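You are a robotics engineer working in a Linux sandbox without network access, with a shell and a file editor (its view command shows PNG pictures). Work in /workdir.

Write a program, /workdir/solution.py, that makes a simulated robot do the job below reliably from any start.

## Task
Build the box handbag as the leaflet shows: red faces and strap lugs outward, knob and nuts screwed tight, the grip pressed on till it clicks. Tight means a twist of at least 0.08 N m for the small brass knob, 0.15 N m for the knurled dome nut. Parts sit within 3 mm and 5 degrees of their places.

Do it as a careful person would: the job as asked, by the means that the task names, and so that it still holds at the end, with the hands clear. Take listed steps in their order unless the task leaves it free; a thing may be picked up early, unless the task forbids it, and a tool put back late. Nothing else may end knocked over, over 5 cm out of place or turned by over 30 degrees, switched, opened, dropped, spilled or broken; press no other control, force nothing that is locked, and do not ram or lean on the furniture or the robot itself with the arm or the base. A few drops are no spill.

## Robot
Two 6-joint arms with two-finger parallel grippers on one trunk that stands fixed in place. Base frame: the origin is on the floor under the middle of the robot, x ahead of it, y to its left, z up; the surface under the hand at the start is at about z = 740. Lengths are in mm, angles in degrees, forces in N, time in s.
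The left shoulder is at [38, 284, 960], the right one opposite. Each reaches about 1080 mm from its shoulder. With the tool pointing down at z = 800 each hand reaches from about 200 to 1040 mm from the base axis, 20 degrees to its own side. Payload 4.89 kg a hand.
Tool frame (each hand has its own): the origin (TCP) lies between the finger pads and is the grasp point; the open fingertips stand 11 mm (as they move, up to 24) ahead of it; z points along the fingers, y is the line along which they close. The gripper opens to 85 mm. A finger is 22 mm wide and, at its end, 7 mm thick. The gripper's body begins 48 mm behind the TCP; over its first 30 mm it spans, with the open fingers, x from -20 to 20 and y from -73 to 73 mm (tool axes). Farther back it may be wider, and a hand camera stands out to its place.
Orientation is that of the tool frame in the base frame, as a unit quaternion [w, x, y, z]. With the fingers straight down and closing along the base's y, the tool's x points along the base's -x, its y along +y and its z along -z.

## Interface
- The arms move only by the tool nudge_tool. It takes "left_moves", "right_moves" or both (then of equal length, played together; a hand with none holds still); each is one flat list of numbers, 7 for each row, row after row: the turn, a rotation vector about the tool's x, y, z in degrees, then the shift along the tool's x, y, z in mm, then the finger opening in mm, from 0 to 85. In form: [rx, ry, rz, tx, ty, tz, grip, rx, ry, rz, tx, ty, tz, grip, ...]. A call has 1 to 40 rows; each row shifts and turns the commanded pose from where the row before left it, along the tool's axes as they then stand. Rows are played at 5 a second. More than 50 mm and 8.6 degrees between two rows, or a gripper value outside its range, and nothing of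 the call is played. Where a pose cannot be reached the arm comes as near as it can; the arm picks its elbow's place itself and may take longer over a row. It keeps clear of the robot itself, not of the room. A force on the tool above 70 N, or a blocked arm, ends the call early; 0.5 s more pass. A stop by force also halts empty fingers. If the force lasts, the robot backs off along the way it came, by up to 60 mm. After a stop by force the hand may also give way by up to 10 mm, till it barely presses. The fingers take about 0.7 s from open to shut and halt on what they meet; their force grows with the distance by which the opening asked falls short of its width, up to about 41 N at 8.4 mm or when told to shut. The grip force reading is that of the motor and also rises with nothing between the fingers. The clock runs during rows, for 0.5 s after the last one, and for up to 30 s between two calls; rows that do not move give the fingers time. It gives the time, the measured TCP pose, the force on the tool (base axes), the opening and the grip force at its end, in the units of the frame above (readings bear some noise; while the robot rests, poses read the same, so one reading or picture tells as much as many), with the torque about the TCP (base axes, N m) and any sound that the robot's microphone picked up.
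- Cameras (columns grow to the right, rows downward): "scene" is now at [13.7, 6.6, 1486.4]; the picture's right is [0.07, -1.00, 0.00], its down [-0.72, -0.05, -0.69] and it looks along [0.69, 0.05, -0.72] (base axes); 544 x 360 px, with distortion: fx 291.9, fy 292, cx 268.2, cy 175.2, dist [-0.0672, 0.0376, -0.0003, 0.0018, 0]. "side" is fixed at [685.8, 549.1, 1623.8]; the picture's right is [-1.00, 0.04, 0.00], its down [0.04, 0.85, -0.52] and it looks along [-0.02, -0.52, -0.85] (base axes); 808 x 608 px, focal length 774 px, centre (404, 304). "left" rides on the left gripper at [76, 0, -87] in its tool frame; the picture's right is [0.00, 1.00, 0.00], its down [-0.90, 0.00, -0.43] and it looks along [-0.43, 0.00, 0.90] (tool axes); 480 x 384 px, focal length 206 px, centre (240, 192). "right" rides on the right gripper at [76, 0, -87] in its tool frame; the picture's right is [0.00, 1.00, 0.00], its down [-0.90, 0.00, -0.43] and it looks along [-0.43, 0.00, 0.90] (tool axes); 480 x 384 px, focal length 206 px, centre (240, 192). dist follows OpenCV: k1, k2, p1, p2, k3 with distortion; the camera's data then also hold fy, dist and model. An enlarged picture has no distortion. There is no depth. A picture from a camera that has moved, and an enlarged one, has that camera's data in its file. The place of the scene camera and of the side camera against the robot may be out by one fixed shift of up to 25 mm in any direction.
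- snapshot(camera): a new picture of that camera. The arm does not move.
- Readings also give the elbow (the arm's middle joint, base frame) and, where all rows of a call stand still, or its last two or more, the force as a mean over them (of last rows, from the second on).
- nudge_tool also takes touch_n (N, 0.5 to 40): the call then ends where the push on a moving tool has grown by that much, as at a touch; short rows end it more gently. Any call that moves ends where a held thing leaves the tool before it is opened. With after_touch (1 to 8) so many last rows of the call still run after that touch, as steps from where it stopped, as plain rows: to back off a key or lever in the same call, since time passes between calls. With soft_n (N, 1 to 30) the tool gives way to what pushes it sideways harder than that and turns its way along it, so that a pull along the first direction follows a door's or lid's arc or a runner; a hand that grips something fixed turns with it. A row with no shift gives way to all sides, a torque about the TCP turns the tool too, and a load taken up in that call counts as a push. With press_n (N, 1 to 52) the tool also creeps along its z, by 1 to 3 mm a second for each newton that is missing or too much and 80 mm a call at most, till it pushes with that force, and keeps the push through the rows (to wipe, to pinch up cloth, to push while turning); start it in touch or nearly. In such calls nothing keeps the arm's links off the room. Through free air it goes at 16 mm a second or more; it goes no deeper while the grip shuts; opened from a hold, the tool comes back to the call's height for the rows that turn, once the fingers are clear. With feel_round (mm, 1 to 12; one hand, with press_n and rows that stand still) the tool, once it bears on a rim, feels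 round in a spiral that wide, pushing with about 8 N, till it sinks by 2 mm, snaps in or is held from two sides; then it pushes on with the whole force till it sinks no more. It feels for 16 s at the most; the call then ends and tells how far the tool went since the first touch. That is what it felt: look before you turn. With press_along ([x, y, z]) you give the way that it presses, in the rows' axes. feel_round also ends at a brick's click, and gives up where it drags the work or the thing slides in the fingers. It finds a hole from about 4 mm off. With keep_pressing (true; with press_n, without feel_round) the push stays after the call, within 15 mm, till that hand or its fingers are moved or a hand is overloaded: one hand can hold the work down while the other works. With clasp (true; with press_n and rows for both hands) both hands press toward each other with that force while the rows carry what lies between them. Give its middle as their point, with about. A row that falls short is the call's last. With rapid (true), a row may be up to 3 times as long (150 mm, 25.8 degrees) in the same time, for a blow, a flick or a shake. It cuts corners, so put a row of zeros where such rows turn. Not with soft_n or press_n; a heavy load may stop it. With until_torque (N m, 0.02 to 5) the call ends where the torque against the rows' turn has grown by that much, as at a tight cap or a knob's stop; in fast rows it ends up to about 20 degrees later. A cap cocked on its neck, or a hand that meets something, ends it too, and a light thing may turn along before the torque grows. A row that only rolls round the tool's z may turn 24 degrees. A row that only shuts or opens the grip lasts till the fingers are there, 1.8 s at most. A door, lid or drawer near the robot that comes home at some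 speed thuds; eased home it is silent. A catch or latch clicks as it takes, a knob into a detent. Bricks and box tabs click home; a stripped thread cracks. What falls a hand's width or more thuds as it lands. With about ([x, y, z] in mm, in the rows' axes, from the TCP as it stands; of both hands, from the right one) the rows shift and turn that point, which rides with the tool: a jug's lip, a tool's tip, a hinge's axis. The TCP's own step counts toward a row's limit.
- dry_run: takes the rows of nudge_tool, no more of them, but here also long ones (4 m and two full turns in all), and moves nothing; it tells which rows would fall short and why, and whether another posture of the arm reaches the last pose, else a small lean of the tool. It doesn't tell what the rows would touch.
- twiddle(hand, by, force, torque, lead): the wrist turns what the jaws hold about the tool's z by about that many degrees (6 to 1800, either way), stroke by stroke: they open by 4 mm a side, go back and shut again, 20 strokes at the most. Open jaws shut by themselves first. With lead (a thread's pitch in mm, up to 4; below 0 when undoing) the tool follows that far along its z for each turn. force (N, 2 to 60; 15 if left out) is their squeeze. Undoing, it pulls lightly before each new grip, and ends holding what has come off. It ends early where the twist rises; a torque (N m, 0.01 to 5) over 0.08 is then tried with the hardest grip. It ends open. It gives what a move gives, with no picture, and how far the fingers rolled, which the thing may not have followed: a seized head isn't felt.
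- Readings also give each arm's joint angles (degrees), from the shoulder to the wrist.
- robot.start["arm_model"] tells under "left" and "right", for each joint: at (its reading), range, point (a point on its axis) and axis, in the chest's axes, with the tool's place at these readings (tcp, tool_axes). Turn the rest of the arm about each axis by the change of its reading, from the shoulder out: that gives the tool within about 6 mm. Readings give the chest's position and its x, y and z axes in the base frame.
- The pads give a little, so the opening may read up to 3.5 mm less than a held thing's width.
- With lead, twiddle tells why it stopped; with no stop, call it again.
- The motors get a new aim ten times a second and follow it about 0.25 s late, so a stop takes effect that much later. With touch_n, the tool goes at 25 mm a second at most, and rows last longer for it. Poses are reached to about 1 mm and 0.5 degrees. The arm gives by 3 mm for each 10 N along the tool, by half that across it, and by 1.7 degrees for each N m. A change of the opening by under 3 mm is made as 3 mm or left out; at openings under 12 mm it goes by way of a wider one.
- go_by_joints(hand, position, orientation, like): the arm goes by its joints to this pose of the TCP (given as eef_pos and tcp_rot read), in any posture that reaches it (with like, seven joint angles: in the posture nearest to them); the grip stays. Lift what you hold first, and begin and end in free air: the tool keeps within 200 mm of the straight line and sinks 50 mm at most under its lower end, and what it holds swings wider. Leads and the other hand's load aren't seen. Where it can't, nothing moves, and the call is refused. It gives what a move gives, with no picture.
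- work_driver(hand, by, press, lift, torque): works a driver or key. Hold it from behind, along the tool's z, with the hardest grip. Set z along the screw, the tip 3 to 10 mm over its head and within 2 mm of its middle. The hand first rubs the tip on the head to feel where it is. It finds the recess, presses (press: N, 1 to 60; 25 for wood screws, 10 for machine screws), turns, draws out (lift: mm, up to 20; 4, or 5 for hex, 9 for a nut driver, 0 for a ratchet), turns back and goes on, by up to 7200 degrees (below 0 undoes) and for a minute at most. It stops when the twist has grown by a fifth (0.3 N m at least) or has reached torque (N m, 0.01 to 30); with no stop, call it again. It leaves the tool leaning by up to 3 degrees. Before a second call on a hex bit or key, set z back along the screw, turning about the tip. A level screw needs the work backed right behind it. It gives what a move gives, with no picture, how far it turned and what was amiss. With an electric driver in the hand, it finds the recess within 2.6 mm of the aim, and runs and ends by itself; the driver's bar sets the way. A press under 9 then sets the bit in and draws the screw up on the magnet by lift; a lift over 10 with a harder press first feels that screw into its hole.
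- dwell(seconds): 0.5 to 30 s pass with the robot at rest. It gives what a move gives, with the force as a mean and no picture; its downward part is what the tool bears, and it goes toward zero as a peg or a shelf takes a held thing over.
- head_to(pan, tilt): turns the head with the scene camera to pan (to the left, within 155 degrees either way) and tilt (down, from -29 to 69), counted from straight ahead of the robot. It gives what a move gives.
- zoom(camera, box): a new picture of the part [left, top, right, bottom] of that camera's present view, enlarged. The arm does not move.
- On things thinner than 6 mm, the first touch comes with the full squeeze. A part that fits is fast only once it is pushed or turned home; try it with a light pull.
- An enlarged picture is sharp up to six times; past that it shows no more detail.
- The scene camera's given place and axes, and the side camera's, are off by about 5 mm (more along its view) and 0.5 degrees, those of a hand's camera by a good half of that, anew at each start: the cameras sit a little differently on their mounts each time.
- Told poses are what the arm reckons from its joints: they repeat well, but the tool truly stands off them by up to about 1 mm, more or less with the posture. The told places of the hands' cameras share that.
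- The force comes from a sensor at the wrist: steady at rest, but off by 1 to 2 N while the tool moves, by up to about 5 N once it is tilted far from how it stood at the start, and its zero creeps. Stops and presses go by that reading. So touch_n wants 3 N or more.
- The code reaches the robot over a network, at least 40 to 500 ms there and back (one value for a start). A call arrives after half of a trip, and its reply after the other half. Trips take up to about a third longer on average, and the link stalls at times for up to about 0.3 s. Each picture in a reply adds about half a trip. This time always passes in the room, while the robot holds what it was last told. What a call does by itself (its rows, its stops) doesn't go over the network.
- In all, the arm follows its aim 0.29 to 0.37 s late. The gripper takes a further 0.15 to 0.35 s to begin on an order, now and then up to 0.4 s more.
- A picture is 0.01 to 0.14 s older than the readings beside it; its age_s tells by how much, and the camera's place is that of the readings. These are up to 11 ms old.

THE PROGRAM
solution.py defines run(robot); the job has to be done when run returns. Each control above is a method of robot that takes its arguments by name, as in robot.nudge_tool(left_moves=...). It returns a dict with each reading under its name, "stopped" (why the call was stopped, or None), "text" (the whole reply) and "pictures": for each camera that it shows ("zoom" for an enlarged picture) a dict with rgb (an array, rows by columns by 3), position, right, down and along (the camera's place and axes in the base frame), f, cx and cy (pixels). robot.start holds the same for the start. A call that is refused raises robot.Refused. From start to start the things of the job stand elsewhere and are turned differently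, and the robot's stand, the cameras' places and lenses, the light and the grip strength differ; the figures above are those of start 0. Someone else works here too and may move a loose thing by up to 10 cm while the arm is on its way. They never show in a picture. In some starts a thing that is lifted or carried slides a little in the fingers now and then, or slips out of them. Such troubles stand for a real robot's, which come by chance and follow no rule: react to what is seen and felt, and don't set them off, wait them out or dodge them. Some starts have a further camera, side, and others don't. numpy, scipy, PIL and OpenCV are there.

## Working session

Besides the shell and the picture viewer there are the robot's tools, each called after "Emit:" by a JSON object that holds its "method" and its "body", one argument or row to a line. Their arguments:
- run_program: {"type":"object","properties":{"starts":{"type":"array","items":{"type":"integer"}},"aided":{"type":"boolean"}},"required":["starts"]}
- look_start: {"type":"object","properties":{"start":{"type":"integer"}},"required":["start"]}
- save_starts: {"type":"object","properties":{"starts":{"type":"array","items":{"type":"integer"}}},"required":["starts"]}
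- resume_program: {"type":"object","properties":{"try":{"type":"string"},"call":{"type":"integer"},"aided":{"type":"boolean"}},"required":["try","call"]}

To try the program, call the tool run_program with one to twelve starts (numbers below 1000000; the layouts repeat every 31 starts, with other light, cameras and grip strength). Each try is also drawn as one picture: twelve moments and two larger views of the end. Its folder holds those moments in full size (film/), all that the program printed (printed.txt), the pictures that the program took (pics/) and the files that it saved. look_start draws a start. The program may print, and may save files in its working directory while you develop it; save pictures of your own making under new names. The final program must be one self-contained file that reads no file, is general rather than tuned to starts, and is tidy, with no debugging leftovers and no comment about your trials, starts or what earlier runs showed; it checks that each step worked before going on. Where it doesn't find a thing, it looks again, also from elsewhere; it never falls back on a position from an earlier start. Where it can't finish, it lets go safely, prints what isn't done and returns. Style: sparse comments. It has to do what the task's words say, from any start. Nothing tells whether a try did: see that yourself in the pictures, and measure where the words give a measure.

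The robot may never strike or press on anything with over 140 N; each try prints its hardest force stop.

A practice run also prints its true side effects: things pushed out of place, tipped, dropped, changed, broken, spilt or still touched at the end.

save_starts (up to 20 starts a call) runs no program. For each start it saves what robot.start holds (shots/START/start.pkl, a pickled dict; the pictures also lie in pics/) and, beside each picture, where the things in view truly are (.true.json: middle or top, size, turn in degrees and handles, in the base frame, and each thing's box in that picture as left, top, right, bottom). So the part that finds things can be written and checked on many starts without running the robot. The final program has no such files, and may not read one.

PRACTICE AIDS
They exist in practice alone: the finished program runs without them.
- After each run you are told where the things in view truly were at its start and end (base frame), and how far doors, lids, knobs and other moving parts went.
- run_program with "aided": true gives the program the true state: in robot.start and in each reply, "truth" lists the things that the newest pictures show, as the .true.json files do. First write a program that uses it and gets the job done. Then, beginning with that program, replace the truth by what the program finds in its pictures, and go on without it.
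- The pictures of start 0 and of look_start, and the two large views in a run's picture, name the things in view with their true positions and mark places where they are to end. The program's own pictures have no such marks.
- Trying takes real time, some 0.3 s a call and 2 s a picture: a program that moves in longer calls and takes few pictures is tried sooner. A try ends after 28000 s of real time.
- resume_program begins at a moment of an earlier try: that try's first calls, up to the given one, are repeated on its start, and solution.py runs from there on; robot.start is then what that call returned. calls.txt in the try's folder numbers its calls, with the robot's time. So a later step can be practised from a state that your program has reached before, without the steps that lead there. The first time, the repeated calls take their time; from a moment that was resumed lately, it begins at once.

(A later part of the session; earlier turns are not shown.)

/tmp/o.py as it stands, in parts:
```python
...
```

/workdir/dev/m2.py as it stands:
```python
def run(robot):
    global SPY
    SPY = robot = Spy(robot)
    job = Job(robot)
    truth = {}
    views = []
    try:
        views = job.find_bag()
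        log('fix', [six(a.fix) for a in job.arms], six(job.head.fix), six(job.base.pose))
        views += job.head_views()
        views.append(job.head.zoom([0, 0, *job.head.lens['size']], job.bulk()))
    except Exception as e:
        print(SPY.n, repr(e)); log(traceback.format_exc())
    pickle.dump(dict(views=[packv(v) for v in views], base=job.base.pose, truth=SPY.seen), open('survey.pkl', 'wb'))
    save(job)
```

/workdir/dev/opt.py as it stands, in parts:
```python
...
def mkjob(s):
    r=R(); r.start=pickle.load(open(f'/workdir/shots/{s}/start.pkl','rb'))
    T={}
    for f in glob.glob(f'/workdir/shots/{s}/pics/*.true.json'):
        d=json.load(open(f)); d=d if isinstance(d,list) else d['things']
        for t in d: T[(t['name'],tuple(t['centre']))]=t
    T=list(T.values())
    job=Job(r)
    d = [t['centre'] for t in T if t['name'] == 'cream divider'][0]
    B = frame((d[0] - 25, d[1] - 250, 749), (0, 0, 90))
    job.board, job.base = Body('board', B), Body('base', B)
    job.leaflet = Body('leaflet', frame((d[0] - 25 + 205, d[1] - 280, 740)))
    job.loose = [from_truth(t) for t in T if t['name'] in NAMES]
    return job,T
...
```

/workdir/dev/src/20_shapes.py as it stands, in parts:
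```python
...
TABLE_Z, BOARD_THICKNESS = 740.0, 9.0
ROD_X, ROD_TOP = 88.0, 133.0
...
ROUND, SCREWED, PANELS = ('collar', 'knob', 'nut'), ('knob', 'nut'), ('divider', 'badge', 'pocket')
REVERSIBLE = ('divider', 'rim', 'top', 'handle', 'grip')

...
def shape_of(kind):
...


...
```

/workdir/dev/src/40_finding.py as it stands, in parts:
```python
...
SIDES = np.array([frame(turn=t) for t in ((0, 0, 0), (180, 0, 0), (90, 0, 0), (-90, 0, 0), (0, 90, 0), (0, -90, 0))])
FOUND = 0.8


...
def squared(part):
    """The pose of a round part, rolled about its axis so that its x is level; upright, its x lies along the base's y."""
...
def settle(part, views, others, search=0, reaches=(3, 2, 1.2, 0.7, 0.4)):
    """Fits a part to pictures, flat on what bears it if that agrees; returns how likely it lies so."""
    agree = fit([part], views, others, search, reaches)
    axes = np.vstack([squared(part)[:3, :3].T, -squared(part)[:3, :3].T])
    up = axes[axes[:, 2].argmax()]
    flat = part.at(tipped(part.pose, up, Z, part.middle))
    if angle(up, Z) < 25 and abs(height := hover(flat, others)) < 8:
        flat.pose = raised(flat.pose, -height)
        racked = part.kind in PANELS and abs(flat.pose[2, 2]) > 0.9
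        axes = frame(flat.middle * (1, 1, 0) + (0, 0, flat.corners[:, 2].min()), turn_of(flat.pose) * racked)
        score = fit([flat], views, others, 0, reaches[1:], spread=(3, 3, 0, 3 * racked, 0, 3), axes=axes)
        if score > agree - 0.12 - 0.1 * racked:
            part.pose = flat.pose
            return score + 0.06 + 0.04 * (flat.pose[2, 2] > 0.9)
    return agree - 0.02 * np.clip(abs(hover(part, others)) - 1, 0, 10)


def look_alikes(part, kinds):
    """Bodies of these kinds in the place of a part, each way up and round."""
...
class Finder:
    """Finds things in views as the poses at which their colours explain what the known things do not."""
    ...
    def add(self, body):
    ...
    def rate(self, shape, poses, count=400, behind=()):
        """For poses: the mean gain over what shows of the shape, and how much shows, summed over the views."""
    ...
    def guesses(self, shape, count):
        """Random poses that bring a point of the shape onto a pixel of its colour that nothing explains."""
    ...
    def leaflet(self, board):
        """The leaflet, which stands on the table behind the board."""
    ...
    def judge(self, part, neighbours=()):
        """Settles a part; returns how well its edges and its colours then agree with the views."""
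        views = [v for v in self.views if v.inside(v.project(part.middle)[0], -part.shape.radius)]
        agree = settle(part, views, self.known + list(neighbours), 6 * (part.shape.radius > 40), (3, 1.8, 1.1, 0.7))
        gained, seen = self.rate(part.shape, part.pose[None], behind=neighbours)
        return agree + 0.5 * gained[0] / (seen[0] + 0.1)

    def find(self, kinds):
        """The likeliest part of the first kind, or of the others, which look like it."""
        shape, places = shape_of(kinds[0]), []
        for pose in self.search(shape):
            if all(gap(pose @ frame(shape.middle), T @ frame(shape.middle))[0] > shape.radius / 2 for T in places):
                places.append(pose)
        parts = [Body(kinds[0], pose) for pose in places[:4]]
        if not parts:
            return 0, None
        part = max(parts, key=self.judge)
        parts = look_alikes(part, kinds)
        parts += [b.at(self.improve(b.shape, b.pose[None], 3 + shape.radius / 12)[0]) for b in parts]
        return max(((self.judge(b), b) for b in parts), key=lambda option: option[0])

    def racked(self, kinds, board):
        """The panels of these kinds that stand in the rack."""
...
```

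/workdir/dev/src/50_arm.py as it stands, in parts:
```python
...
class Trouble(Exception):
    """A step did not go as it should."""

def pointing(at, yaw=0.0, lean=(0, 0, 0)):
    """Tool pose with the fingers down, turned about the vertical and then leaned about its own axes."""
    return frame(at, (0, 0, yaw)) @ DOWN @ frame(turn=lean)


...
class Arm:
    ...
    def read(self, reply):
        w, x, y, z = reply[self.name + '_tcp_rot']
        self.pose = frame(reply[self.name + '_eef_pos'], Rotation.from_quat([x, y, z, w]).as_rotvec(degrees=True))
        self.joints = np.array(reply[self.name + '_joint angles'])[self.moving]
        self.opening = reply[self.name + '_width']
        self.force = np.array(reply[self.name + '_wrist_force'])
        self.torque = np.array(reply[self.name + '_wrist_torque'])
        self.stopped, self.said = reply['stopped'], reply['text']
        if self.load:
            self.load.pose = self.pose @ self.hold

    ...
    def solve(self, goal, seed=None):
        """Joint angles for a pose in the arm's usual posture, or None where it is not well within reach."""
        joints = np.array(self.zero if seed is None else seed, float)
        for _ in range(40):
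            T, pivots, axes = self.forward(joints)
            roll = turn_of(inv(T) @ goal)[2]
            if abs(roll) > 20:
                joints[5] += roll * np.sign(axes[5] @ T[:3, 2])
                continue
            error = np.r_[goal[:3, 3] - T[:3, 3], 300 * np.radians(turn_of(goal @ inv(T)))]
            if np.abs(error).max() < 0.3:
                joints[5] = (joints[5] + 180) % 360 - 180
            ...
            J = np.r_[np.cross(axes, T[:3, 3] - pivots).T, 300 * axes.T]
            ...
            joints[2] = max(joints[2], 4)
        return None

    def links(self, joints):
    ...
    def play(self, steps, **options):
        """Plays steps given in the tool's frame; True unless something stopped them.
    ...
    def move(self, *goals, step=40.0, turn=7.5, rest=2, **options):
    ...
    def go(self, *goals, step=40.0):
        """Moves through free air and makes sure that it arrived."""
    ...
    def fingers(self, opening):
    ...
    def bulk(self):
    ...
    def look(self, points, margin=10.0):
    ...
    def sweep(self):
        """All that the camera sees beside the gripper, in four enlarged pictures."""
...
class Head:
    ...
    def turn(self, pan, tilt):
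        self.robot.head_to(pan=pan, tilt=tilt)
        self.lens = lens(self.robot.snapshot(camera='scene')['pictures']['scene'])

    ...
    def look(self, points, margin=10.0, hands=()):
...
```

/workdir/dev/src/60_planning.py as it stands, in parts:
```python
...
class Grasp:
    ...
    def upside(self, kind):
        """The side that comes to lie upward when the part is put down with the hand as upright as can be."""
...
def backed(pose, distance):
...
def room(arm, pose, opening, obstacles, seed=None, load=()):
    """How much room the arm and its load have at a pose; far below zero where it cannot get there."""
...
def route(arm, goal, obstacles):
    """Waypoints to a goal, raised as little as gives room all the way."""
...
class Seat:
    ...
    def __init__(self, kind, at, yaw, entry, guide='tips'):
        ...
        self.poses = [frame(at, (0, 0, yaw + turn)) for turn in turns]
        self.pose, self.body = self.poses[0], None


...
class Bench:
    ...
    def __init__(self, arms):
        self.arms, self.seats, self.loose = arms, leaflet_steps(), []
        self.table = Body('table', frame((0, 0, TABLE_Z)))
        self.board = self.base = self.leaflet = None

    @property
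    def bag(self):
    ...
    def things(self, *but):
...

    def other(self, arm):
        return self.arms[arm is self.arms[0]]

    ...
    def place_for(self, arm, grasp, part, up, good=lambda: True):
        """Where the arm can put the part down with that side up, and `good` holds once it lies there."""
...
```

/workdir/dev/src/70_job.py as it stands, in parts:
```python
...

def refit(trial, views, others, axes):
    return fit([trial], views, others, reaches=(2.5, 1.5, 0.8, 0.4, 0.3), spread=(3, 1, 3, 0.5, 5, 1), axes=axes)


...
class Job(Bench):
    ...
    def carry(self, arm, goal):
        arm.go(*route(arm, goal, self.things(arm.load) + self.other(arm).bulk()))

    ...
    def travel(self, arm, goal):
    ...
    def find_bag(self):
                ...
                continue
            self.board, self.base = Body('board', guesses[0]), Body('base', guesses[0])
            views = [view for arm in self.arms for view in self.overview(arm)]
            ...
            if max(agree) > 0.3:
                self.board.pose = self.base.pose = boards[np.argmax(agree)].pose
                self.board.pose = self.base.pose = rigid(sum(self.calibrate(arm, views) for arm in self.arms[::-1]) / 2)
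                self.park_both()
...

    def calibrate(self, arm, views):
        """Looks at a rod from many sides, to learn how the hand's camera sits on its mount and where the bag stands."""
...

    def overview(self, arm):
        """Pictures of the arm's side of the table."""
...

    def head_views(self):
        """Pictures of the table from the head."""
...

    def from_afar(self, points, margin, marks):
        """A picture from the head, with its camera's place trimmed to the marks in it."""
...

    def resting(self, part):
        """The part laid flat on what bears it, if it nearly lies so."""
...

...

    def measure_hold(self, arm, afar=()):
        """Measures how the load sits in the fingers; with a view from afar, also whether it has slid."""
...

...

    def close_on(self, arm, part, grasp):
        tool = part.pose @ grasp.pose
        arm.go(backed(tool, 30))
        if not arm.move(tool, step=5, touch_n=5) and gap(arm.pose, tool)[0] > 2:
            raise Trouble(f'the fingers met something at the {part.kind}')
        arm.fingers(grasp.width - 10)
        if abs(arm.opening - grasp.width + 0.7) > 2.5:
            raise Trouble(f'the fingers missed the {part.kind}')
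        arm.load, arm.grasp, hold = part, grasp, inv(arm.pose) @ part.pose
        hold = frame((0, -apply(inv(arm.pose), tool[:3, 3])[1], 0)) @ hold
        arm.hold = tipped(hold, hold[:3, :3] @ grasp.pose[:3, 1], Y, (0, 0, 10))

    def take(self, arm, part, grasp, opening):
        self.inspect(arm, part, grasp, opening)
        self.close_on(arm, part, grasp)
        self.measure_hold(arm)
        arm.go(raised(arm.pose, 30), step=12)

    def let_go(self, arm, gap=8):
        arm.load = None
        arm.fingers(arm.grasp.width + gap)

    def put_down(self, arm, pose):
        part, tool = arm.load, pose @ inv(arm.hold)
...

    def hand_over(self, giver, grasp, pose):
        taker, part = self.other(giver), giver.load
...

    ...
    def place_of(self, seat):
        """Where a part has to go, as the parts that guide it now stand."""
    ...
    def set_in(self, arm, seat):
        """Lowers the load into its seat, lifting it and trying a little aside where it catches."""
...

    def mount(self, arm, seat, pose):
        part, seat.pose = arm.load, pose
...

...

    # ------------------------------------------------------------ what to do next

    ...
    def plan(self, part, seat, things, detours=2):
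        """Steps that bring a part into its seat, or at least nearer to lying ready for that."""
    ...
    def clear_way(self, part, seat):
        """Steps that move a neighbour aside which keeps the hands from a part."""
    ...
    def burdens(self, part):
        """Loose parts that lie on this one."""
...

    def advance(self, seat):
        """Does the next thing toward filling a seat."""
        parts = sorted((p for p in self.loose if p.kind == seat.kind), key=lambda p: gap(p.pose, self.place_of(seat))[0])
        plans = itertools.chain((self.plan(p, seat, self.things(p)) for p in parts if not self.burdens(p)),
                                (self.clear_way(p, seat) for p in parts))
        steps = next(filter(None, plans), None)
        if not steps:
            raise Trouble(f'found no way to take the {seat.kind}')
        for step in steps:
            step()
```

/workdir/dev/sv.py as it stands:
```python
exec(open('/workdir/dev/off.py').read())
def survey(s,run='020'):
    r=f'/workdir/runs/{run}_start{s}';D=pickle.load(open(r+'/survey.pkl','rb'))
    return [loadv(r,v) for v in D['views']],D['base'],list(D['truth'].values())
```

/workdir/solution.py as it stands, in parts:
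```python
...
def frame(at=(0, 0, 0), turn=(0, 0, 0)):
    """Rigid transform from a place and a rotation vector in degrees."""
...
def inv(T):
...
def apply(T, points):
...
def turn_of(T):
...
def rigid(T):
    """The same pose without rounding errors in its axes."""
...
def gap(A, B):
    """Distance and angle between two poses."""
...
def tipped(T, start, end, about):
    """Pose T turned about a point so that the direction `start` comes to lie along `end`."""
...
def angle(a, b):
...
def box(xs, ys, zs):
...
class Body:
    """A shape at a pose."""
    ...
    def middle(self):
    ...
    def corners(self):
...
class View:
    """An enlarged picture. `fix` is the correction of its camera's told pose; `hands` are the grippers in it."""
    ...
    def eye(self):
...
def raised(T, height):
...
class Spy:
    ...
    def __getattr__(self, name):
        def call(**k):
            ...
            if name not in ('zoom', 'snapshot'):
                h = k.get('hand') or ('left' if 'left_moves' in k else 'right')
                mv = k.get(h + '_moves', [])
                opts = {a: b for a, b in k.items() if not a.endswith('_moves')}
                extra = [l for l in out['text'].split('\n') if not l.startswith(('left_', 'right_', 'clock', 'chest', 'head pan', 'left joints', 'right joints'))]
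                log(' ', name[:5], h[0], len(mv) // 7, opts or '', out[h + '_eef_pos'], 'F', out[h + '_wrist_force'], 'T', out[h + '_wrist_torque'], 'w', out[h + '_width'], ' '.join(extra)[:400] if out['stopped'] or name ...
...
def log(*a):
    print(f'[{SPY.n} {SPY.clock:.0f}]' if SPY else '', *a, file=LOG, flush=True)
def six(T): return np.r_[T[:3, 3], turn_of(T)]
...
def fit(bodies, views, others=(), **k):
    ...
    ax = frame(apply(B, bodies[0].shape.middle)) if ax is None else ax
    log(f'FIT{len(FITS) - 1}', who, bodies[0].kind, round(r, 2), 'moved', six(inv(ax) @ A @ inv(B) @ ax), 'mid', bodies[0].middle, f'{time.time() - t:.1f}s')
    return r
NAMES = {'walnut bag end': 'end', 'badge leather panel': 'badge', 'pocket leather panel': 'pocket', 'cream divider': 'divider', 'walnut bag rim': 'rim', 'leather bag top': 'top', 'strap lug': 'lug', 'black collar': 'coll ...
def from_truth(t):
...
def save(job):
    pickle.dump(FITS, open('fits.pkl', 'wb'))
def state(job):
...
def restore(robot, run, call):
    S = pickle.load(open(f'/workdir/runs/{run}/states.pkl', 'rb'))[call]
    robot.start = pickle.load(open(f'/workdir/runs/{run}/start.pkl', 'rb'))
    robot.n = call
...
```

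```bash
cd /workdir; for r in 020_start3 020_start7 020_start18 019_start13 016_start1 018_start1; do echo $r; stat -c '%y %n' runs/$r/solution.py runs/$r/calls.txt runs/$r/film.png runs/$r/log.txt | cut -c12-19,36-; done; stat -c '%y' dev/m2.py /tmp/o.py; grep -n "twidd" runs/018_start1/log.txt runs/019_start13/log.txt | cut -c1-420; tail -5 runs/019_start13/log.txt | cut -c1-300
```

```text
020_start3
10:23:07 runs/020_start3/solution.py
00:00:00 runs/020_start3/calls.txt
00:00:00 runs/020_start3/film.png
10:25:06 runs/020_start3/log.txt
020_start7
10:23:06 runs/020_start7/solution.py
00:00:00 runs/020_start7/calls.txt
00:00:00 runs/020_start7/film.png
10:24:53 runs/020_start7/log.txt
020_start18
10:22:31 runs/020_start18/solution.py
00:00:00 runs/020_start18/calls.txt
00:00:00 runs/020_start18/film.png
10:24:35 runs/020_start18/log.txt
019_start13
09:30:39 runs/019_start13/solution.py
00:00:00 runs/019_start13/calls.txt
00:00:00 runs/019_start13/film.png
09:47:45 runs/019_start13/log.txt
016_start1
06:04:17 runs/016_start1/solution.py
00:00:00 runs/016_start1/calls.txt
00:00:00 runs/016_start1/film.png
06:14:20 runs/016_start1/log.txt
018_start1
07:31:44 runs/018_start1/solution.py
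00:00:00 runs/018_start1/calls.txt
00:00:00 runs/018_start1/film.png
07:57:28 runs/018_start1/log.txt
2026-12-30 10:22:02.858278725 +0000
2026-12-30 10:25:58.774246634 +0000
runs/019_start13/log.txt:57:[299 510]   twidd l 0 {'hand': 'left', 'by': 90, 'force': 15, 'torque': 0.12, 'lead': 1.0} [768.5, 48.8, 889.9] F [-0.2, -0.3, 0.2] T [0.03, -0.06, -0.02] w 27.7 fingers rolled: 90.0 strokes: 2
runs/019_start13/log.txt:58:[300 510] part twiddled [ -1.53   1.38 113.77  -0.19  -0.17 -75.2 ] -42.1 [([769.0, 48.0, 873.0], 130.0, 0)]
runs/019_start13/log.txt:59:[301 540]   twidd l 0 {'hand': 'left', 'by': 360, 'force': 15, 'torque': 0.12, 'lead': 1.0} [768.8, 49.0, 889.6] F [0.2, -0.6, 0.0] T [0.08, -0.03, 0.01] w 27.7 fingers rolled: 360.0 strokes: 4
runs/019_start13/log.txt:60:[302 540] part twiddled [ -0.87   1.14 113.63   0.42  -0.67 -75.14] -41.9 [([770.0, 48.0, 872.0], 130.0, 0)]
runs/019_start13/log.txt:61:[303 604]   twidd l 0 {'hand': 'left', 'by': 1800, 'force': 15, 'torque': 0.12, 'lead': 1.0} [769.5, 47.5, 889.8] F [0.3, -0.8, -0.1] T [0.09, 0.0, 0.01] w 27.7 fingers rolled: 1010.0 strokes: 7
runs/019_start13/log.txt:62:[304 604] part twiddled [ -2.04   1.98 113.5    0.29   1.27 174.59] -152.3 [([769.0, 48.0, 870.0], -166.0, 0)]
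runs/019_start13/log.txt:63:[305 662]   twidd l 0 {'hand': 'left', 'by': 1800, 'force': 15, 'torque': 0.12, 'lead': 1.0} [769.8, 47.7, 889.0] F [0.4, -0.8, 0.1] T [0.1, 0.04, 0.01] w 27.4 fingers rolled: 646.0 strokes: 6 stopped: the twist at the wrist rose to the torque asked for
runs/019_start13/log.txt:64:[306 662] part twiddled [ -2.49  -0.45 113.11  -1.12  -0.35 -63.6 ] -30.5 [([770.0, 48.0, 868.0], -87.0, 0)]
           ~~~~~~~~~^^^^^^^^^^^^^^^^^^^^^^^^^^^^^^^^^^^^^^^^^^^^^^^^^^^^^^^^^^^^^^^^^^^^^^^^^^^^^^^^
  File "solution.py", line 685, in play
    raise Trouble(f'the {lost.kind} slipped out of the fingers')
<run_path>.Trouble: the lug slipped out of the fingers
```

```bash
cd /workdir; export OMP_NUM_THREADS=1 OPENBLAS_NUM_THREADS=1; python3 - <<'E'
p='dev/src/40_finding.py';s=open(p).read()
s=s.replace("FOUND = 0.8\n","FOUND = 0.7\n")
s=s.replace("        return agree + 0.5 * gained[0] / (seen[0] + 0.1)\n","        return (agree + 0.5 * gained[0] / (seen[0] + 0.1)) * min(1, 0.4 + gained[0] / 0.4)\n")
s=s.replace('''    def find(self, kinds):''','''    def hidden(self, part):
        return self.rate(part.shape, part.pose[None])[1][0] < 0.25

    def find(self, kinds, hints=()):''')
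s=s.replace("parts = [Body(kinds[0], pose) for pose in places[:4]]","parts = [Body(kinds[0], pose) for pose in (*places[:4], *hints)]")
s=s.replace("        return max(((self.judge(b), b) for b in parts), key=lambda option: option[0])\n","        score, part = max(((self.judge(b), b) for b in parts), key=lambda option: option[0])\n        return part if score > FOUND else None\n")
s=s.replace("            return 0, None\n","            return None\n")
s=s.replace('''        """The likeliest part of the first kind, or of the others, which look like it."""''','''        """A part of the first kind, or of the others, which look like it; None if none shows."""''')
open(p,'w').write(s)

p='dev/src/60_planning.py';s=open(p).read()
s=s.replace('''        self.table = Body('table', frame((0, 0, TABLE_Z)))
        self.board = self.base = self.leaflet = None
''','''        self.table = self.board = self.base = self.leaflet = None

    def set_board(self, pose):
        self.table, self.board, self.base = [Body(kind, pose) for kind in ('table', 'board', 'base')]
''')
s=s.replace('''    def other(self, arm):''','''    def missing(self):
        """The kinds of the parts whose places are not known, the largest first."""
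        kinds = [seat.kind for seat in self.seats if not seat.body]
        for part in self.loose:
            kinds.remove(part.kind)
        return sorted(kinds, key=lambda kind: -shape_of(kind).radius)

    def other(self, arm):''')
s=s.replace("self.pose, self.body = self.poses[0], None","self.pose, self.body, self.fast = self.poses[0], None, kind not in FASTENED")
open(p,'w').write(s)
p='dev/src/20_shapes.py';s=open(p).read()
s=s.replace("REVERSIBLE = ('divider', 'rim', 'top', 'handle', 'grip')","REVERSIBLE, FASTENED = ('divider', 'rim', 'top', 'handle', 'grip'), ('knob', 'nut', 'grip')")
open(p,'w').write(s)

p='dev/src/70_job.py';s=open(p).read()
s=s.replace("self.board, self.base = Body('board', guesses[0]), Body('base', guesses[0])","self.set_board(guesses[0])")
s=s.replace("self.board.pose = self.base.pose = boards[np.argmax(agree)].pose","self.set_board(boards[np.argmax(agree)].pose)")
s=s.replace("self.board.pose = self.base.pose = rigid(sum(self.calibrate(arm, views) for arm in self.arms[::-1]) / 2)","self.set_board(rigid(sum(self.calibrate(arm, views) for arm in self.arms[::-1]) / 2))")
s=s.replace("arm.go(*route(arm, goal, self.things(arm.load) + self.other(arm).bulk()))","arm.go(*route(arm, goal, self.things(arm.load) + self.other(arm).bulk()), step=25 if arm.load else 40)")
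a=s.index("    def overview(self, arm):");b=s.index("    def head_views(self):")
s=s[:a]+'''    def overview(self, arm, stations=STATIONS[0]):
        """Pictures of the arm's side of the table."""
        views = []
        for x, y, z, yaw in stations:
            pose = pointing(self.base.pose[:3, 3] + (x, arm.side * y, z), arm.side * yaw)
            if room(arm, pose, 85, self.things()) > 12:
                arm.asked = 85.0
                self.travel(arm, pose)
                views += arm.sweep()
        return views

'''+s[b:]
s=s.replace('''def refit(trial''','''# Places (from the bag's middle, y toward the arm's side) and turns from which a hand looks over the table.
STATIONS = [[(-130, 190, 300, 0), (-10, 280, 300, -75), (-100, 330, 300, 60)],
            [(70, 60, 290, 0), (-170, 40, 260, 150), (60, 330, 260, -30)],
            [(-30, 120, 280, -90), (-20, 380, 260, 120), (-150, 200, 240, -120)]]


def refit(trial''')
a=s.index("    def resting(self, part):");b=s.index("    def measure_hold(self")
s=s[:a]+'''    def survey(self, views=()):
        """Checks where the loose parts lie and looks for the missing ones, from more sides as long as some are."""
        views = list(views)
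        for k, stations in enumerate(STATIONS):
            if k or not views:
                views += [view for arm in self.arms for view in self.overview(arm, stations)]
            if not k:
                views += self.head_views()
            finder = Finder(views, [b for b in (self.table, self.board, self.leaflet, *self.bag) if b])
            if not self.leaflet:
                self.leaflet = finder.leaflet(self.board.pose)
                finder.add(self.leaflet)
            self.take_stock(finder)
            if not self.missing():
                break
        for part in self.loose:
            part.pose = squared(part)

    def take_stock(self, finder):
        seen = [part.at(part.pose) for part in self.loose]
        scores = [finder.judge(part, [b for b in self.loose if b is not old]) for part, old in zip(seen, self.loose)]
        self.loose = [part if score > FOUND else old for part, old, score in zip(seen, self.loose, scores)
                      if score > FOUND or finder.hidden(old)]
        for part in self.loose:
            finder.add(part)
        if panels := [kind for kind in self.missing() if kind in PANELS]:
            for part in finder.racked(panels, self.board.pose):
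                self.loose.append(part)
                finder.add(part)
        seat, failed = next(seat for seat in self.seats if not seat.body), []
        while kinds := [kind for kind in self.missing() if failed.count(kind) < 2]:
            alike = {kind for group in (PANELS, SCREWED) if kinds[0] in group for kind in group if kind in kinds[1:]}
            hints = [raised(self.place_of(seat), h) for h in np.linspace(0, seat.entry, 4) if seat.kind == kinds[0]]
            if part := finder.find([kinds[0], *alike - {kinds[0]}], hints):
                self.loose.append(part)
                finder.add(part)
            else:
                failed.append(kinds[0])

    def inspect(self, arm, part, tool, opening):
        """Measures a part from two places, the last of them right behind the tool pose; True unless it lay otherwise."""
        views, arm.asked = [], float(opening)
        aside = [tool @ frame((x, y, -110)) for x, y in ((-80, 50), (-80, -50), (0, 80), (0, -80), (-80, 0))]
        aside = [T for T in aside if room(arm, T, opening, self.things()) > 12][:1]
        for pose in aside + [backed(tool, 65)]:
            self.travel(arm, pose)
            views.append(arm.look(part.corners, 12))
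        if part.kind in PANELS:
            views.append(self.from_afar(part.corners, 40, [self.board]))
        options = look_alikes(part, [part.kind])
        scores = [settle(option, views, self.things(part), 8) + 0.04 * (option is options[0]) for option in options]
        if max(scores) < 0.55:
            self.loose.remove(part)
            raise Trouble(f'the {part.kind} is not where it was')
        before, part.pose = part.at(part.pose), squared(options[np.argmax(scores)])
        return np.linalg.norm(part.middle - before.middle) < 8 and gap(part.pose, before.pose)[1] < 10

'''+s[b:]
a=s.index("    def close_on(self");b=s.index("    def let_go(self")
s=s[:a]+'''    def close_on(self, arm, part, grasp):
        tool, opening = part.pose @ grasp.pose, arm.asked
        arm.go(backed(tool, 30))
        arrived = arm.move(tool, step=5, touch_n=5) or gap(arm.pose, tool)[0] < 2
        if arrived:
            arm.fingers(grasp.width - 10)
        if not arrived or abs(arm.opening - grasp.width + 0.7) > 2.5:
            arm.fingers(opening)
            arm.go(backed(arm.pose, 50), step=15)
            raise Trouble(f'the fingers missed the {part.kind}')
        arm.load, arm.grasp, hold = part, grasp, inv(arm.pose) @ part.pose
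        hold = frame((0, -apply(inv(arm.pose), tool[:3, 3])[1], 0)) @ hold
        arm.hold = tipped(hold, hold[:3, :3] @ grasp.pose[:3, 1], Y, (0, 0, 10))

    def take(self, arm, part, grasp, opening):
        if not self.inspect(arm, part, part.pose @ grasp.pose, opening):
            raise Rethink
        self.close_on(arm, part, grasp)
        self.measure_hold(arm)
        arm.go(raised(arm.pose, 30), step=12)

'''+s[b:]
a=s.index("    def mount(self");b=s.index("    # ------------------------------------------------------------ what to do next")
s=s[:a]+'''    def screw(self, arm, seat):
        """Starts the load on its thread, then turns it till the twist says that it is tight.

        A nut is turned in short strokes, which keep the knuckles off the handle."""
        torque, pitch, stroke = (0.12, 0.8, 1080) if seat.kind == 'knob' else (0.22, 1.0, 110)
        over = arm.pose @ frame(turn=(0, 0, -55))
        arm.move(over, turn=12, press_n=3)
        arm.move(arm.aim @ frame(turn=(0, 0, 110)), turn=10, press_n=4)
        over[2, 3] = (self.place_of(seat) @ inv(arm.hold))[2, 3] + 1
        self.let_go(arm)
        for _ in range(5400 // stroke):
            arm.move(over, step=3, turn=20)
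            arm.read(self.robot.twiddle(hand=arm.name, by=stroke, force=15, torque=torque, lead=pitch))
            arm.aim = arm.pose
            if 'torque asked' in arm.said:
                seat.fast = True
                break
        arm.move(over @ frame(turn=(0, 0, 55)), step=3, turn=20)

    def snap(self, arm, seat):
        """Presses the load on, ever harder, till it clicks."""
        for force in (15, 28, 40, 50):
            arm.play([np.eye(4)] * 8, press_n=force)
            if 'click' in arm.said:
                seat.fast = True
                break
        self.let_go(arm)

    def mount(self, arm, seat, pose):
        part, seat.pose = arm.load, pose
        self.set_in(arm, seat)
        if seat.kind in SCREWED:
            self.screw(arm, seat)
        elif seat.kind == 'grip':
            self.snap(arm, seat)
        else:
            self.let_go(arm)
        part.pose = self.place_of(seat)
        arm.go(raised(arm.pose, 60), step=15)
        self.verify(arm, seat, part)

    def verify(self, arm, seat, part):
        """Looks whether a part sits, and where the bag now stands: the base has play in its jig, each part on its rods."""
        top = max(body.corners[:, 2].max() for body in self.bag + [part])
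        centre = self.base.pose[:3, 3] * (1, 1, 0) + (0, 0, top + 60)
        poses = [pointing(centre, yaw) @ frame((x, 0, 0)) for x in (-40, 0, 30) for yaw in (0, 180)]
        self.travel(arm, next((T for T in poses if room(arm, T, arm.opening, self.things()) > 12), arm.pose))
        views = [arm.look(apply(self.base.pose, box((x - 30, x + 30), (-30, 30), (80, ROD_TOP))), 5) for x in (-ROD_X, ROD_X)]
        marks = [Body(kind, self.base.pose) for kind in ('tips', 'base')]
        if fit(marks, views, self.bag[1:] + [part], search=3, reaches=(1.2, 0.7, 0.4, 0.3), spread=(2, 2, 0, 0, 0, 1)) > 0.6:
            motion = marks[0].pose @ inv(self.base.pose)
            for body in self.bag + [part]:
                body.pose = rigid(motion @ body.pose)
        views.append(arm.look(part.corners, 8))
        afar = self.from_afar(np.vstack([part.corners, self.base.corners]), 10, self.bag)
        if not self.seated(seat, part, views + [afar]):
            raise Trouble(f'the {part.kind} does not sit in its place')
        for body in [part] + [s.body for s in self.seats if s.kind == 'end' and s.body and not self.seats[5].body]:
            fit([body], views, self.things(), reaches=(1.2, 0.7, 0.4, 0.3), spread=(1, 1, 0, 0, 0, 2))

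    def seated(self, seat, part, views):
        """Counts a part as built in if the views show it in its seat."""
        place = self.place_of(seat)
        trials = [part.at(raised(place, h)) for h in (0, 4, 8)]
        scores = [fit([b], views, self.things(part), reaches=(2, 1.2, 0.7, 0.5), spread=(2, 2, 2, 2, 2, 2)) for b in trials]
        best = trials[np.argmax(scores + np.array([0.08, 0, 0]))]
        distance, turn = np.linalg.norm(best.middle - apply(place, part.shape.middle)), gap(best.pose, place)[1]
        if max(scores) > 0.4 and distance < 3 and turn < 6 and seat.fast:
            self.loose.remove(part)
            seat.body, part.pose = part, place
        return bool(seat.body)

'''+s[b:]
a=s.index("    def advance(self")
s=s[:a]+'''    def advance(self, seat):
        """Does the next thing toward filling a seat."""
        parts = sorted((p for p in self.loose if p.kind == seat.kind), key=lambda p: gap(p.pose, self.place_of(seat))[0])
        if not parts:
            raise Trouble(f'the {seat.kind} was not found')
        plans = itertools.chain((self.plan(p, seat, self.things(p)) for p in parts if not self.burdens(p)),
                                (self.clear_way(p, seat) for p in parts))
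        steps = next(filter(None, plans), None)
        if not steps:
            raise Trouble(f'found no way to take the {seat.kind}')
        for step in steps:
            step()

    def free_hands(self):
        """Puts down what the hands hold."""
        for arm in filter(lambda arm: arm.load, self.arms):
            part = arm.load
            pose = self.place_for(arm, arm.grasp, part, arm.grasp.upside(part.kind))
            try:
                if pose is not None:
                    self.put_down(arm, pose)
            except Trouble as trouble:
                print(trouble)
            if arm.load:
                arm.move(raised(arm.pose, TABLE_Z - part.corners[:, 2].min()), step=4, touch_n=5)
                self.let_go(arm)
                arm.move(backed(arm.pose, 60), step=15)

    def build(self):
        self.survey(self.find_bag())
        for seat in self.seats:
            lost = False
            for _ in range(14):
                try:
                    if lost:
                        self.free_hands()
                        self.survey()
                    lost = False
                    if not seat.body:
                        self.advance(seat)
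                except Rethink:
                    pass
                except Trouble as trouble:
                    print(trouble)
                    lost = True
                if seat.body:
                    break
            else:
                raise Trouble(f'gave up on the {seat.kind}')


def run(robot):
    job = Job(robot)
    for task in (job.build, job.free_hands, job.park_both):
        try:
            task()
        except (Trouble, robot.Refused) as trouble:
            print(trouble)
    undone = [seat.kind for seat in job.seats if not seat.body]
    print('Not done: ' + ', '.join(undone) if undone else 'The handbag is built.')
'''
open(p,'w').write(s)
p='dev/src/50_arm.py';s=open(p).read()
s=s.replace('''def pointing(''','''class Rethink(Exception):
    """A close look showed that a part lies otherwise than the plan assumed."""


def pointing(''')
open(p,'w').write(s)
E
cat > dev/dbg.py <<'E'
import pickle, time, traceback, builtins
np.set_printoptions(suppress=True, precision=2, linewidth=250)
LOG = open('log.txt', 'w')
class Spy:
    def __init__(self, robot):
        self.z, self.r, self.start, self.n, self.clock, self.truth = int('zoom' in robot.start.get('pictures', {})), robot, robot.start, 0, 0, []
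        self.Refused = robot.Refused
        self.seen = {}; self.note(robot.start)
    def note(self, out):
        for t in out.get('truth', []): self.seen[t['name'], tuple(np.round(np.array(t['centre']) / 4))] = t
    def __getattr__(self, name):
        def call(**k):
            out = getattr(self.r, name)(**k)
            self.n += 1
            self.z += name == 'zoom'
            self.clock = out.get('clock', self.clock)
            if 'truth' in out: self.truth = out['truth']; self.note(out)
            if name not in ('zoom', 'snapshot'):
                h = k.get('hand') or ('left' if 'left_moves' in k else 'right')
                mv = k.get(h + '_moves', [])
                opts = {a: b for a, b in k.items() if not a.endswith('_moves') and a != 'hand'}
                extra = [l for l in out['text'].split('\n') if not l.startswith(('left_', 'right_', 'clock', 'chest', 'head pan', 'left joints', 'right joints'))]
                log(' ', name[:5], h[0], len(mv) // 7, opts or '', out[h + '_eef_pos'], 'F', out[h + '_wrist_force'], 'T', out[h + '_wrist_torque'], 'w', out[h + '_width'], 'j', out[h + '_joint angles'][-1], ' '.join(extra)[:400])
            return out
        return call
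SPY = None
def log(*a):
    builtins.print(f'[{SPY.n} {SPY.clock:.0f}]' if SPY else '', *a, file=LOG, flush=True)
def print(*a):
    log('SAY', *a); builtins.print(f'[{SPY.n}]', *a)
def six(T): return np.r_[T[:3, 3], turn_of(T)]
FITS, STATES = [], {}
_view = View.__init__
def _init(self, *a, **k):
    _view(self, *a, **k); self.n = SPY.z
View.__init__ = _init
def packb(b): return (b.kind, b.pose.copy(), 2 * np.abs(b.shape.solids[4].points[:, 1]).min() if b.kind == 'gripper' else 0)
def packv(v): return dict(n=v.n, told=v.told, f=v.f, centre=v.centre, camera=v.camera, fix=v.fix.copy(), hands=[packb(h) for h in v.hands])
def record(who, bodies, views, others, before, r, k={}):
    FITS.append(dict(who=who, n=SPY.n, before=before, views=[packv(v) for v in views], others=[packb(b) for b in others if b not in bodies], k=k,
                     after=[packb(b) for b in bodies], agree=r, fixes=[v.fix.copy() for v in views]))
    ax = k.get('axes'); B, A = before[0][1], bodies[0].pose
    ax = frame(apply(B, bodies[0].shape.middle)) if ax is None else ax
    log(f'FIT{len(FITS) - 1}', who, bodies[0].kind, round(r, 2), 'moved', six(inv(ax) @ A @ inv(B) @ ax), 'mid', bodies[0].middle, 'tilt', round(angle(A[:3, 2], Z)))
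def caller():
    return [f.name for f in traceback.extract_stack(limit=5)[:-2] if f.name[0] != '<'][-1]
_fit, _settle = fit, settle
def fit(bodies, views, others=(), *a, **k):
    who, before = caller(), [packb(b) for b in bodies]
    r = _fit(bodies, views, others, *a, **k)
    if who not in ('settle', 'refit'): record(who, bodies, views, others, before, r, k)
    return r
def settle(part, views, others, *a, **k):
    who, before = caller(), [packb(part)]
    r = _settle(part, views, others, *a, **k)
    if who != 'judge': record(who, [part], views, others, before, r)
    return r
NAMES = {'walnut bag end': 'end', 'badge leather panel': 'badge', 'pocket leather panel': 'pocket', 'cream divider': 'divider', 'walnut bag rim': 'rim', 'leather bag top': 'top', 'strap lug': 'lug', 'black collar': 'collar', 'brass bag handle': 'handle', 'small brass knob': 'knob', 'black leather grip': 'grip', 'knurled dome nut': 'nut'}
def from_truth(t):
    kind = NAMES[t['name']]
    yaw = t['yaw'] + (180 if kind in ('badge', 'pocket') else 0)
    if kind in ROUND: yaw = 0
    return Body(kind, frame(t['centre'], (0, 0, yaw)) @ frame(-shape_of(kind).middle))
def save():
    pickle.dump(FITS, open('fits.pkl', 'wb')); pickle.dump(STATES, open('states.pkl', 'wb'))
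def state(job):
    return dict(board=job.board.pose, base=job.base.pose, leaflet=job.leaflet.pose, loose=[(b.kind, b.pose) for b in job.loose], built=[(s.pose, s.body and s.body.pose) for s in job.seats],
                fix=[a.fix for a in job.arms], head=job.head.fix, asked=[a.asked for a in job.arms])
def truths(kind): return [(t['centre'], t['yaw'], t['tilt']) for t in SPY.truth if NAMES.get(t['name']) == kind]
def traced(name):
    f = getattr(Job, name)
    def g(self, *a, **k):
        if name in ('take', 'put_down', 'hand_over', 'mount'): log('DO', name, a[0].name, *[x.kind if hasattr(x, 'kind') else six(x.pose if hasattr(x, 'pose') else x).round() if not np.isscalar(x) else x for x in a[1:]])
        if name in ('advance', 'survey') and self.leaflet and not any(arm.load for arm in self.arms):
            STATES[SPY.n] = state(self); log('STEP', a[0].kind if name == 'advance' else 'survey'); save()
        if name == 'take_stock': FITS.append(dict(who='stock', n=SPY.n, views=[packv(v) for v in a[0].views], others=[packb(b) for b in a[0].known], before=[packb(b) for b in self.loose])); mine = FITS[-1]; t0 = time.time()
        r = f(self, *a, **k)
        if name == 'take_stock':
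            mine.update(after=[packb(b) for b in self.loose], fixes=[v.fix for v in a[0].views], agree=0)
            log(f'STOCK FIT{len(FITS) - 1}', f'{time.time() - t0:.0f}s missing', self.missing(), ' '.join(f'{b.kind}{b.middle.round().astype(int).tolist()}t{angle(b.pose[:3, 2], Z):.0f}' for b in self.loose).replace(', ', ','))
        elif name == 'measure_hold':
            log(name, round(r, 2), 'hold', six(a[0].hold @ a[0].grasp.pose))
            if FITS: FITS.append(dict(FITS[-1], who='hold', after=[packb(a[0].load)], agree=r))
        elif name in ('seated', 'inspect'): log(name, r, 'TRUTH', truths(a[1].kind))
        elif r is not None: log(name, np.round(r, 2))
        return r
    setattr(Job, name, g)
for name in ('measure_hold', 'lower', 'take', 'put_down', 'hand_over', 'mount', 'advance', 'survey', 'take_stock', 'seated', 'inspect'): traced(name)

def restore(robot, run, call):
    S = pickle.load(open(f'/workdir/runs/{run}/states.pkl', 'rb'))[call]
    robot.start = pickle.load(open(f'/workdir/runs/{run}/start.pkl', 'rb'))
    robot.n = call
    def find_bag(job):
        job.set_board(S['board'])
        job.base, job.leaflet = [Body(k, S[k]) for k in ('base', 'leaflet')]
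        job.loose = [Body(*b) for b in S['loose']]
        for s, (pose, at) in zip(job.seats, S['built']):
            s.pose, s.body = pose, None if at is None else Body(s.kind, at)
        job.head.fix = S['head']
        r = robot.dwell(seconds=0.5)
        for a, fix, asked in zip(job.arms, S['fix'], S['asked']):
            a.fix, a.asked = fix, asked
            a.read(r); a.aim = a.pose
        return 'resume'
    Job.find_bag, survey = find_bag, Job.survey
    Job.survey = lambda self, views=(): survey(self) if views != 'resume' or RESUME[2:] else None
_run = run
def run(robot):
    global SPY
    SPY = Spy(robot)
    if RESUME: restore(SPY, *RESUME[:2])
    pickle.dump(SPY.start, open('start.pkl', 'wb'))
    try: _run(SPY)
    except Exception as e: builtins.print(SPY.n, repr(e)); log(traceback.format_exc())
    save()
RESUME = None
E
python3 dev/build.py dbg.py; python3 -m pyflakes solution.py 2>/dev/null | head; python3 -c "import ast;ast.parse(open('/workdir/solution.py').read())"; cat dev/opt.py
```

```text
exec(open('/workdir/dev/off.py').read())
import time
src=open('/workdir/dev/dbg.py').read()
exec(src[src.index('NAMES ='):src.index('def save')])
class R: pass
def mkjob(s):
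    r=R(); r.start=pickle.load(open(f'/workdir/shots/{s}/start.pkl','rb'))
    T={}
    for f in glob.glob(f'/workdir/shots/{s}/pics/*.true.json'):
        d=json.load(open(f)); d=d if isinstance(d,list) else d['things']
        for t in d: T[(t['name'],tuple(t['centre']))]=t
    T=list(T.values())
    job=Job(r)
    d = [t['centre'] for t in T if t['name'] == 'cream divider'][0]
    B = frame((d[0] - 25, d[1] - 250, 749), (0, 0, 90))
    job.board, job.base = Body('board', B), Body('base', B)
    job.leaflet = Body('leaflet', frame((d[0] - 25 + 205, d[1] - 280, 740)))
    job.loose = [from_truth(t) for t in T if t['name'] in NAMES]
    return job,T
class Fake:
    def __init__(self,start): self.start=start
def execute(job,steps,seat,out):
    for st in steps:
        n=st.func.__name__;a=st.args
        if n=='take': part=a[1];out.append(f'{a[0].name[0]}{angle((part.pose@a[2].pose)[:3,2],-Z):.0f}')
        if n=='hand_over': out.append('H')
        if n=='put_down': part.pose=a[1];out.append('P:'+part.kind)
        if n=='mount': seat.pose=a[2];job.loose.remove(part);seat.body=part.at(job.place_of(seat))
def fill(job,seat):
    out=[];t=time.time()
    for _ in range(5):
        parts=sorted((p for p in job.loose if p.kind==seat.kind),key=lambda p:gap(p.pose,job.place_of(seat))[0])
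        plans=itertools.chain((job.plan(p,seat,job.things(p)) for p in parts if not job.burdens(p)),(job.clear_way(p,seat) for p in parts))
        steps=next(filter(None,plans),None)
        if not steps: out.append('FAIL'+str([(p.middle-job.base.pose[:3,3]).round() for p in parts]));break
        execute(job,steps,seat,out)
        if seat.body: break
    if not seat.body: seat.body=Body(seat.kind,job.place_of(seat))
    return out,time.time()-t
def one(s):
    job,T=mkjob(s); res=[]
    for seat in job.seats:
        out,t=fill(job,seat)
        if len(out)>1 or 'FAIL' in out[0] or t>4: res.append(f'{seat.kind}[{" ".join(out)} {t:.0f}s]')
    return s,*res
if __name__=='__main__':
    from multiprocessing import Pool
    for r in Pool(2).imap(one,range(20)): print(*r)
```

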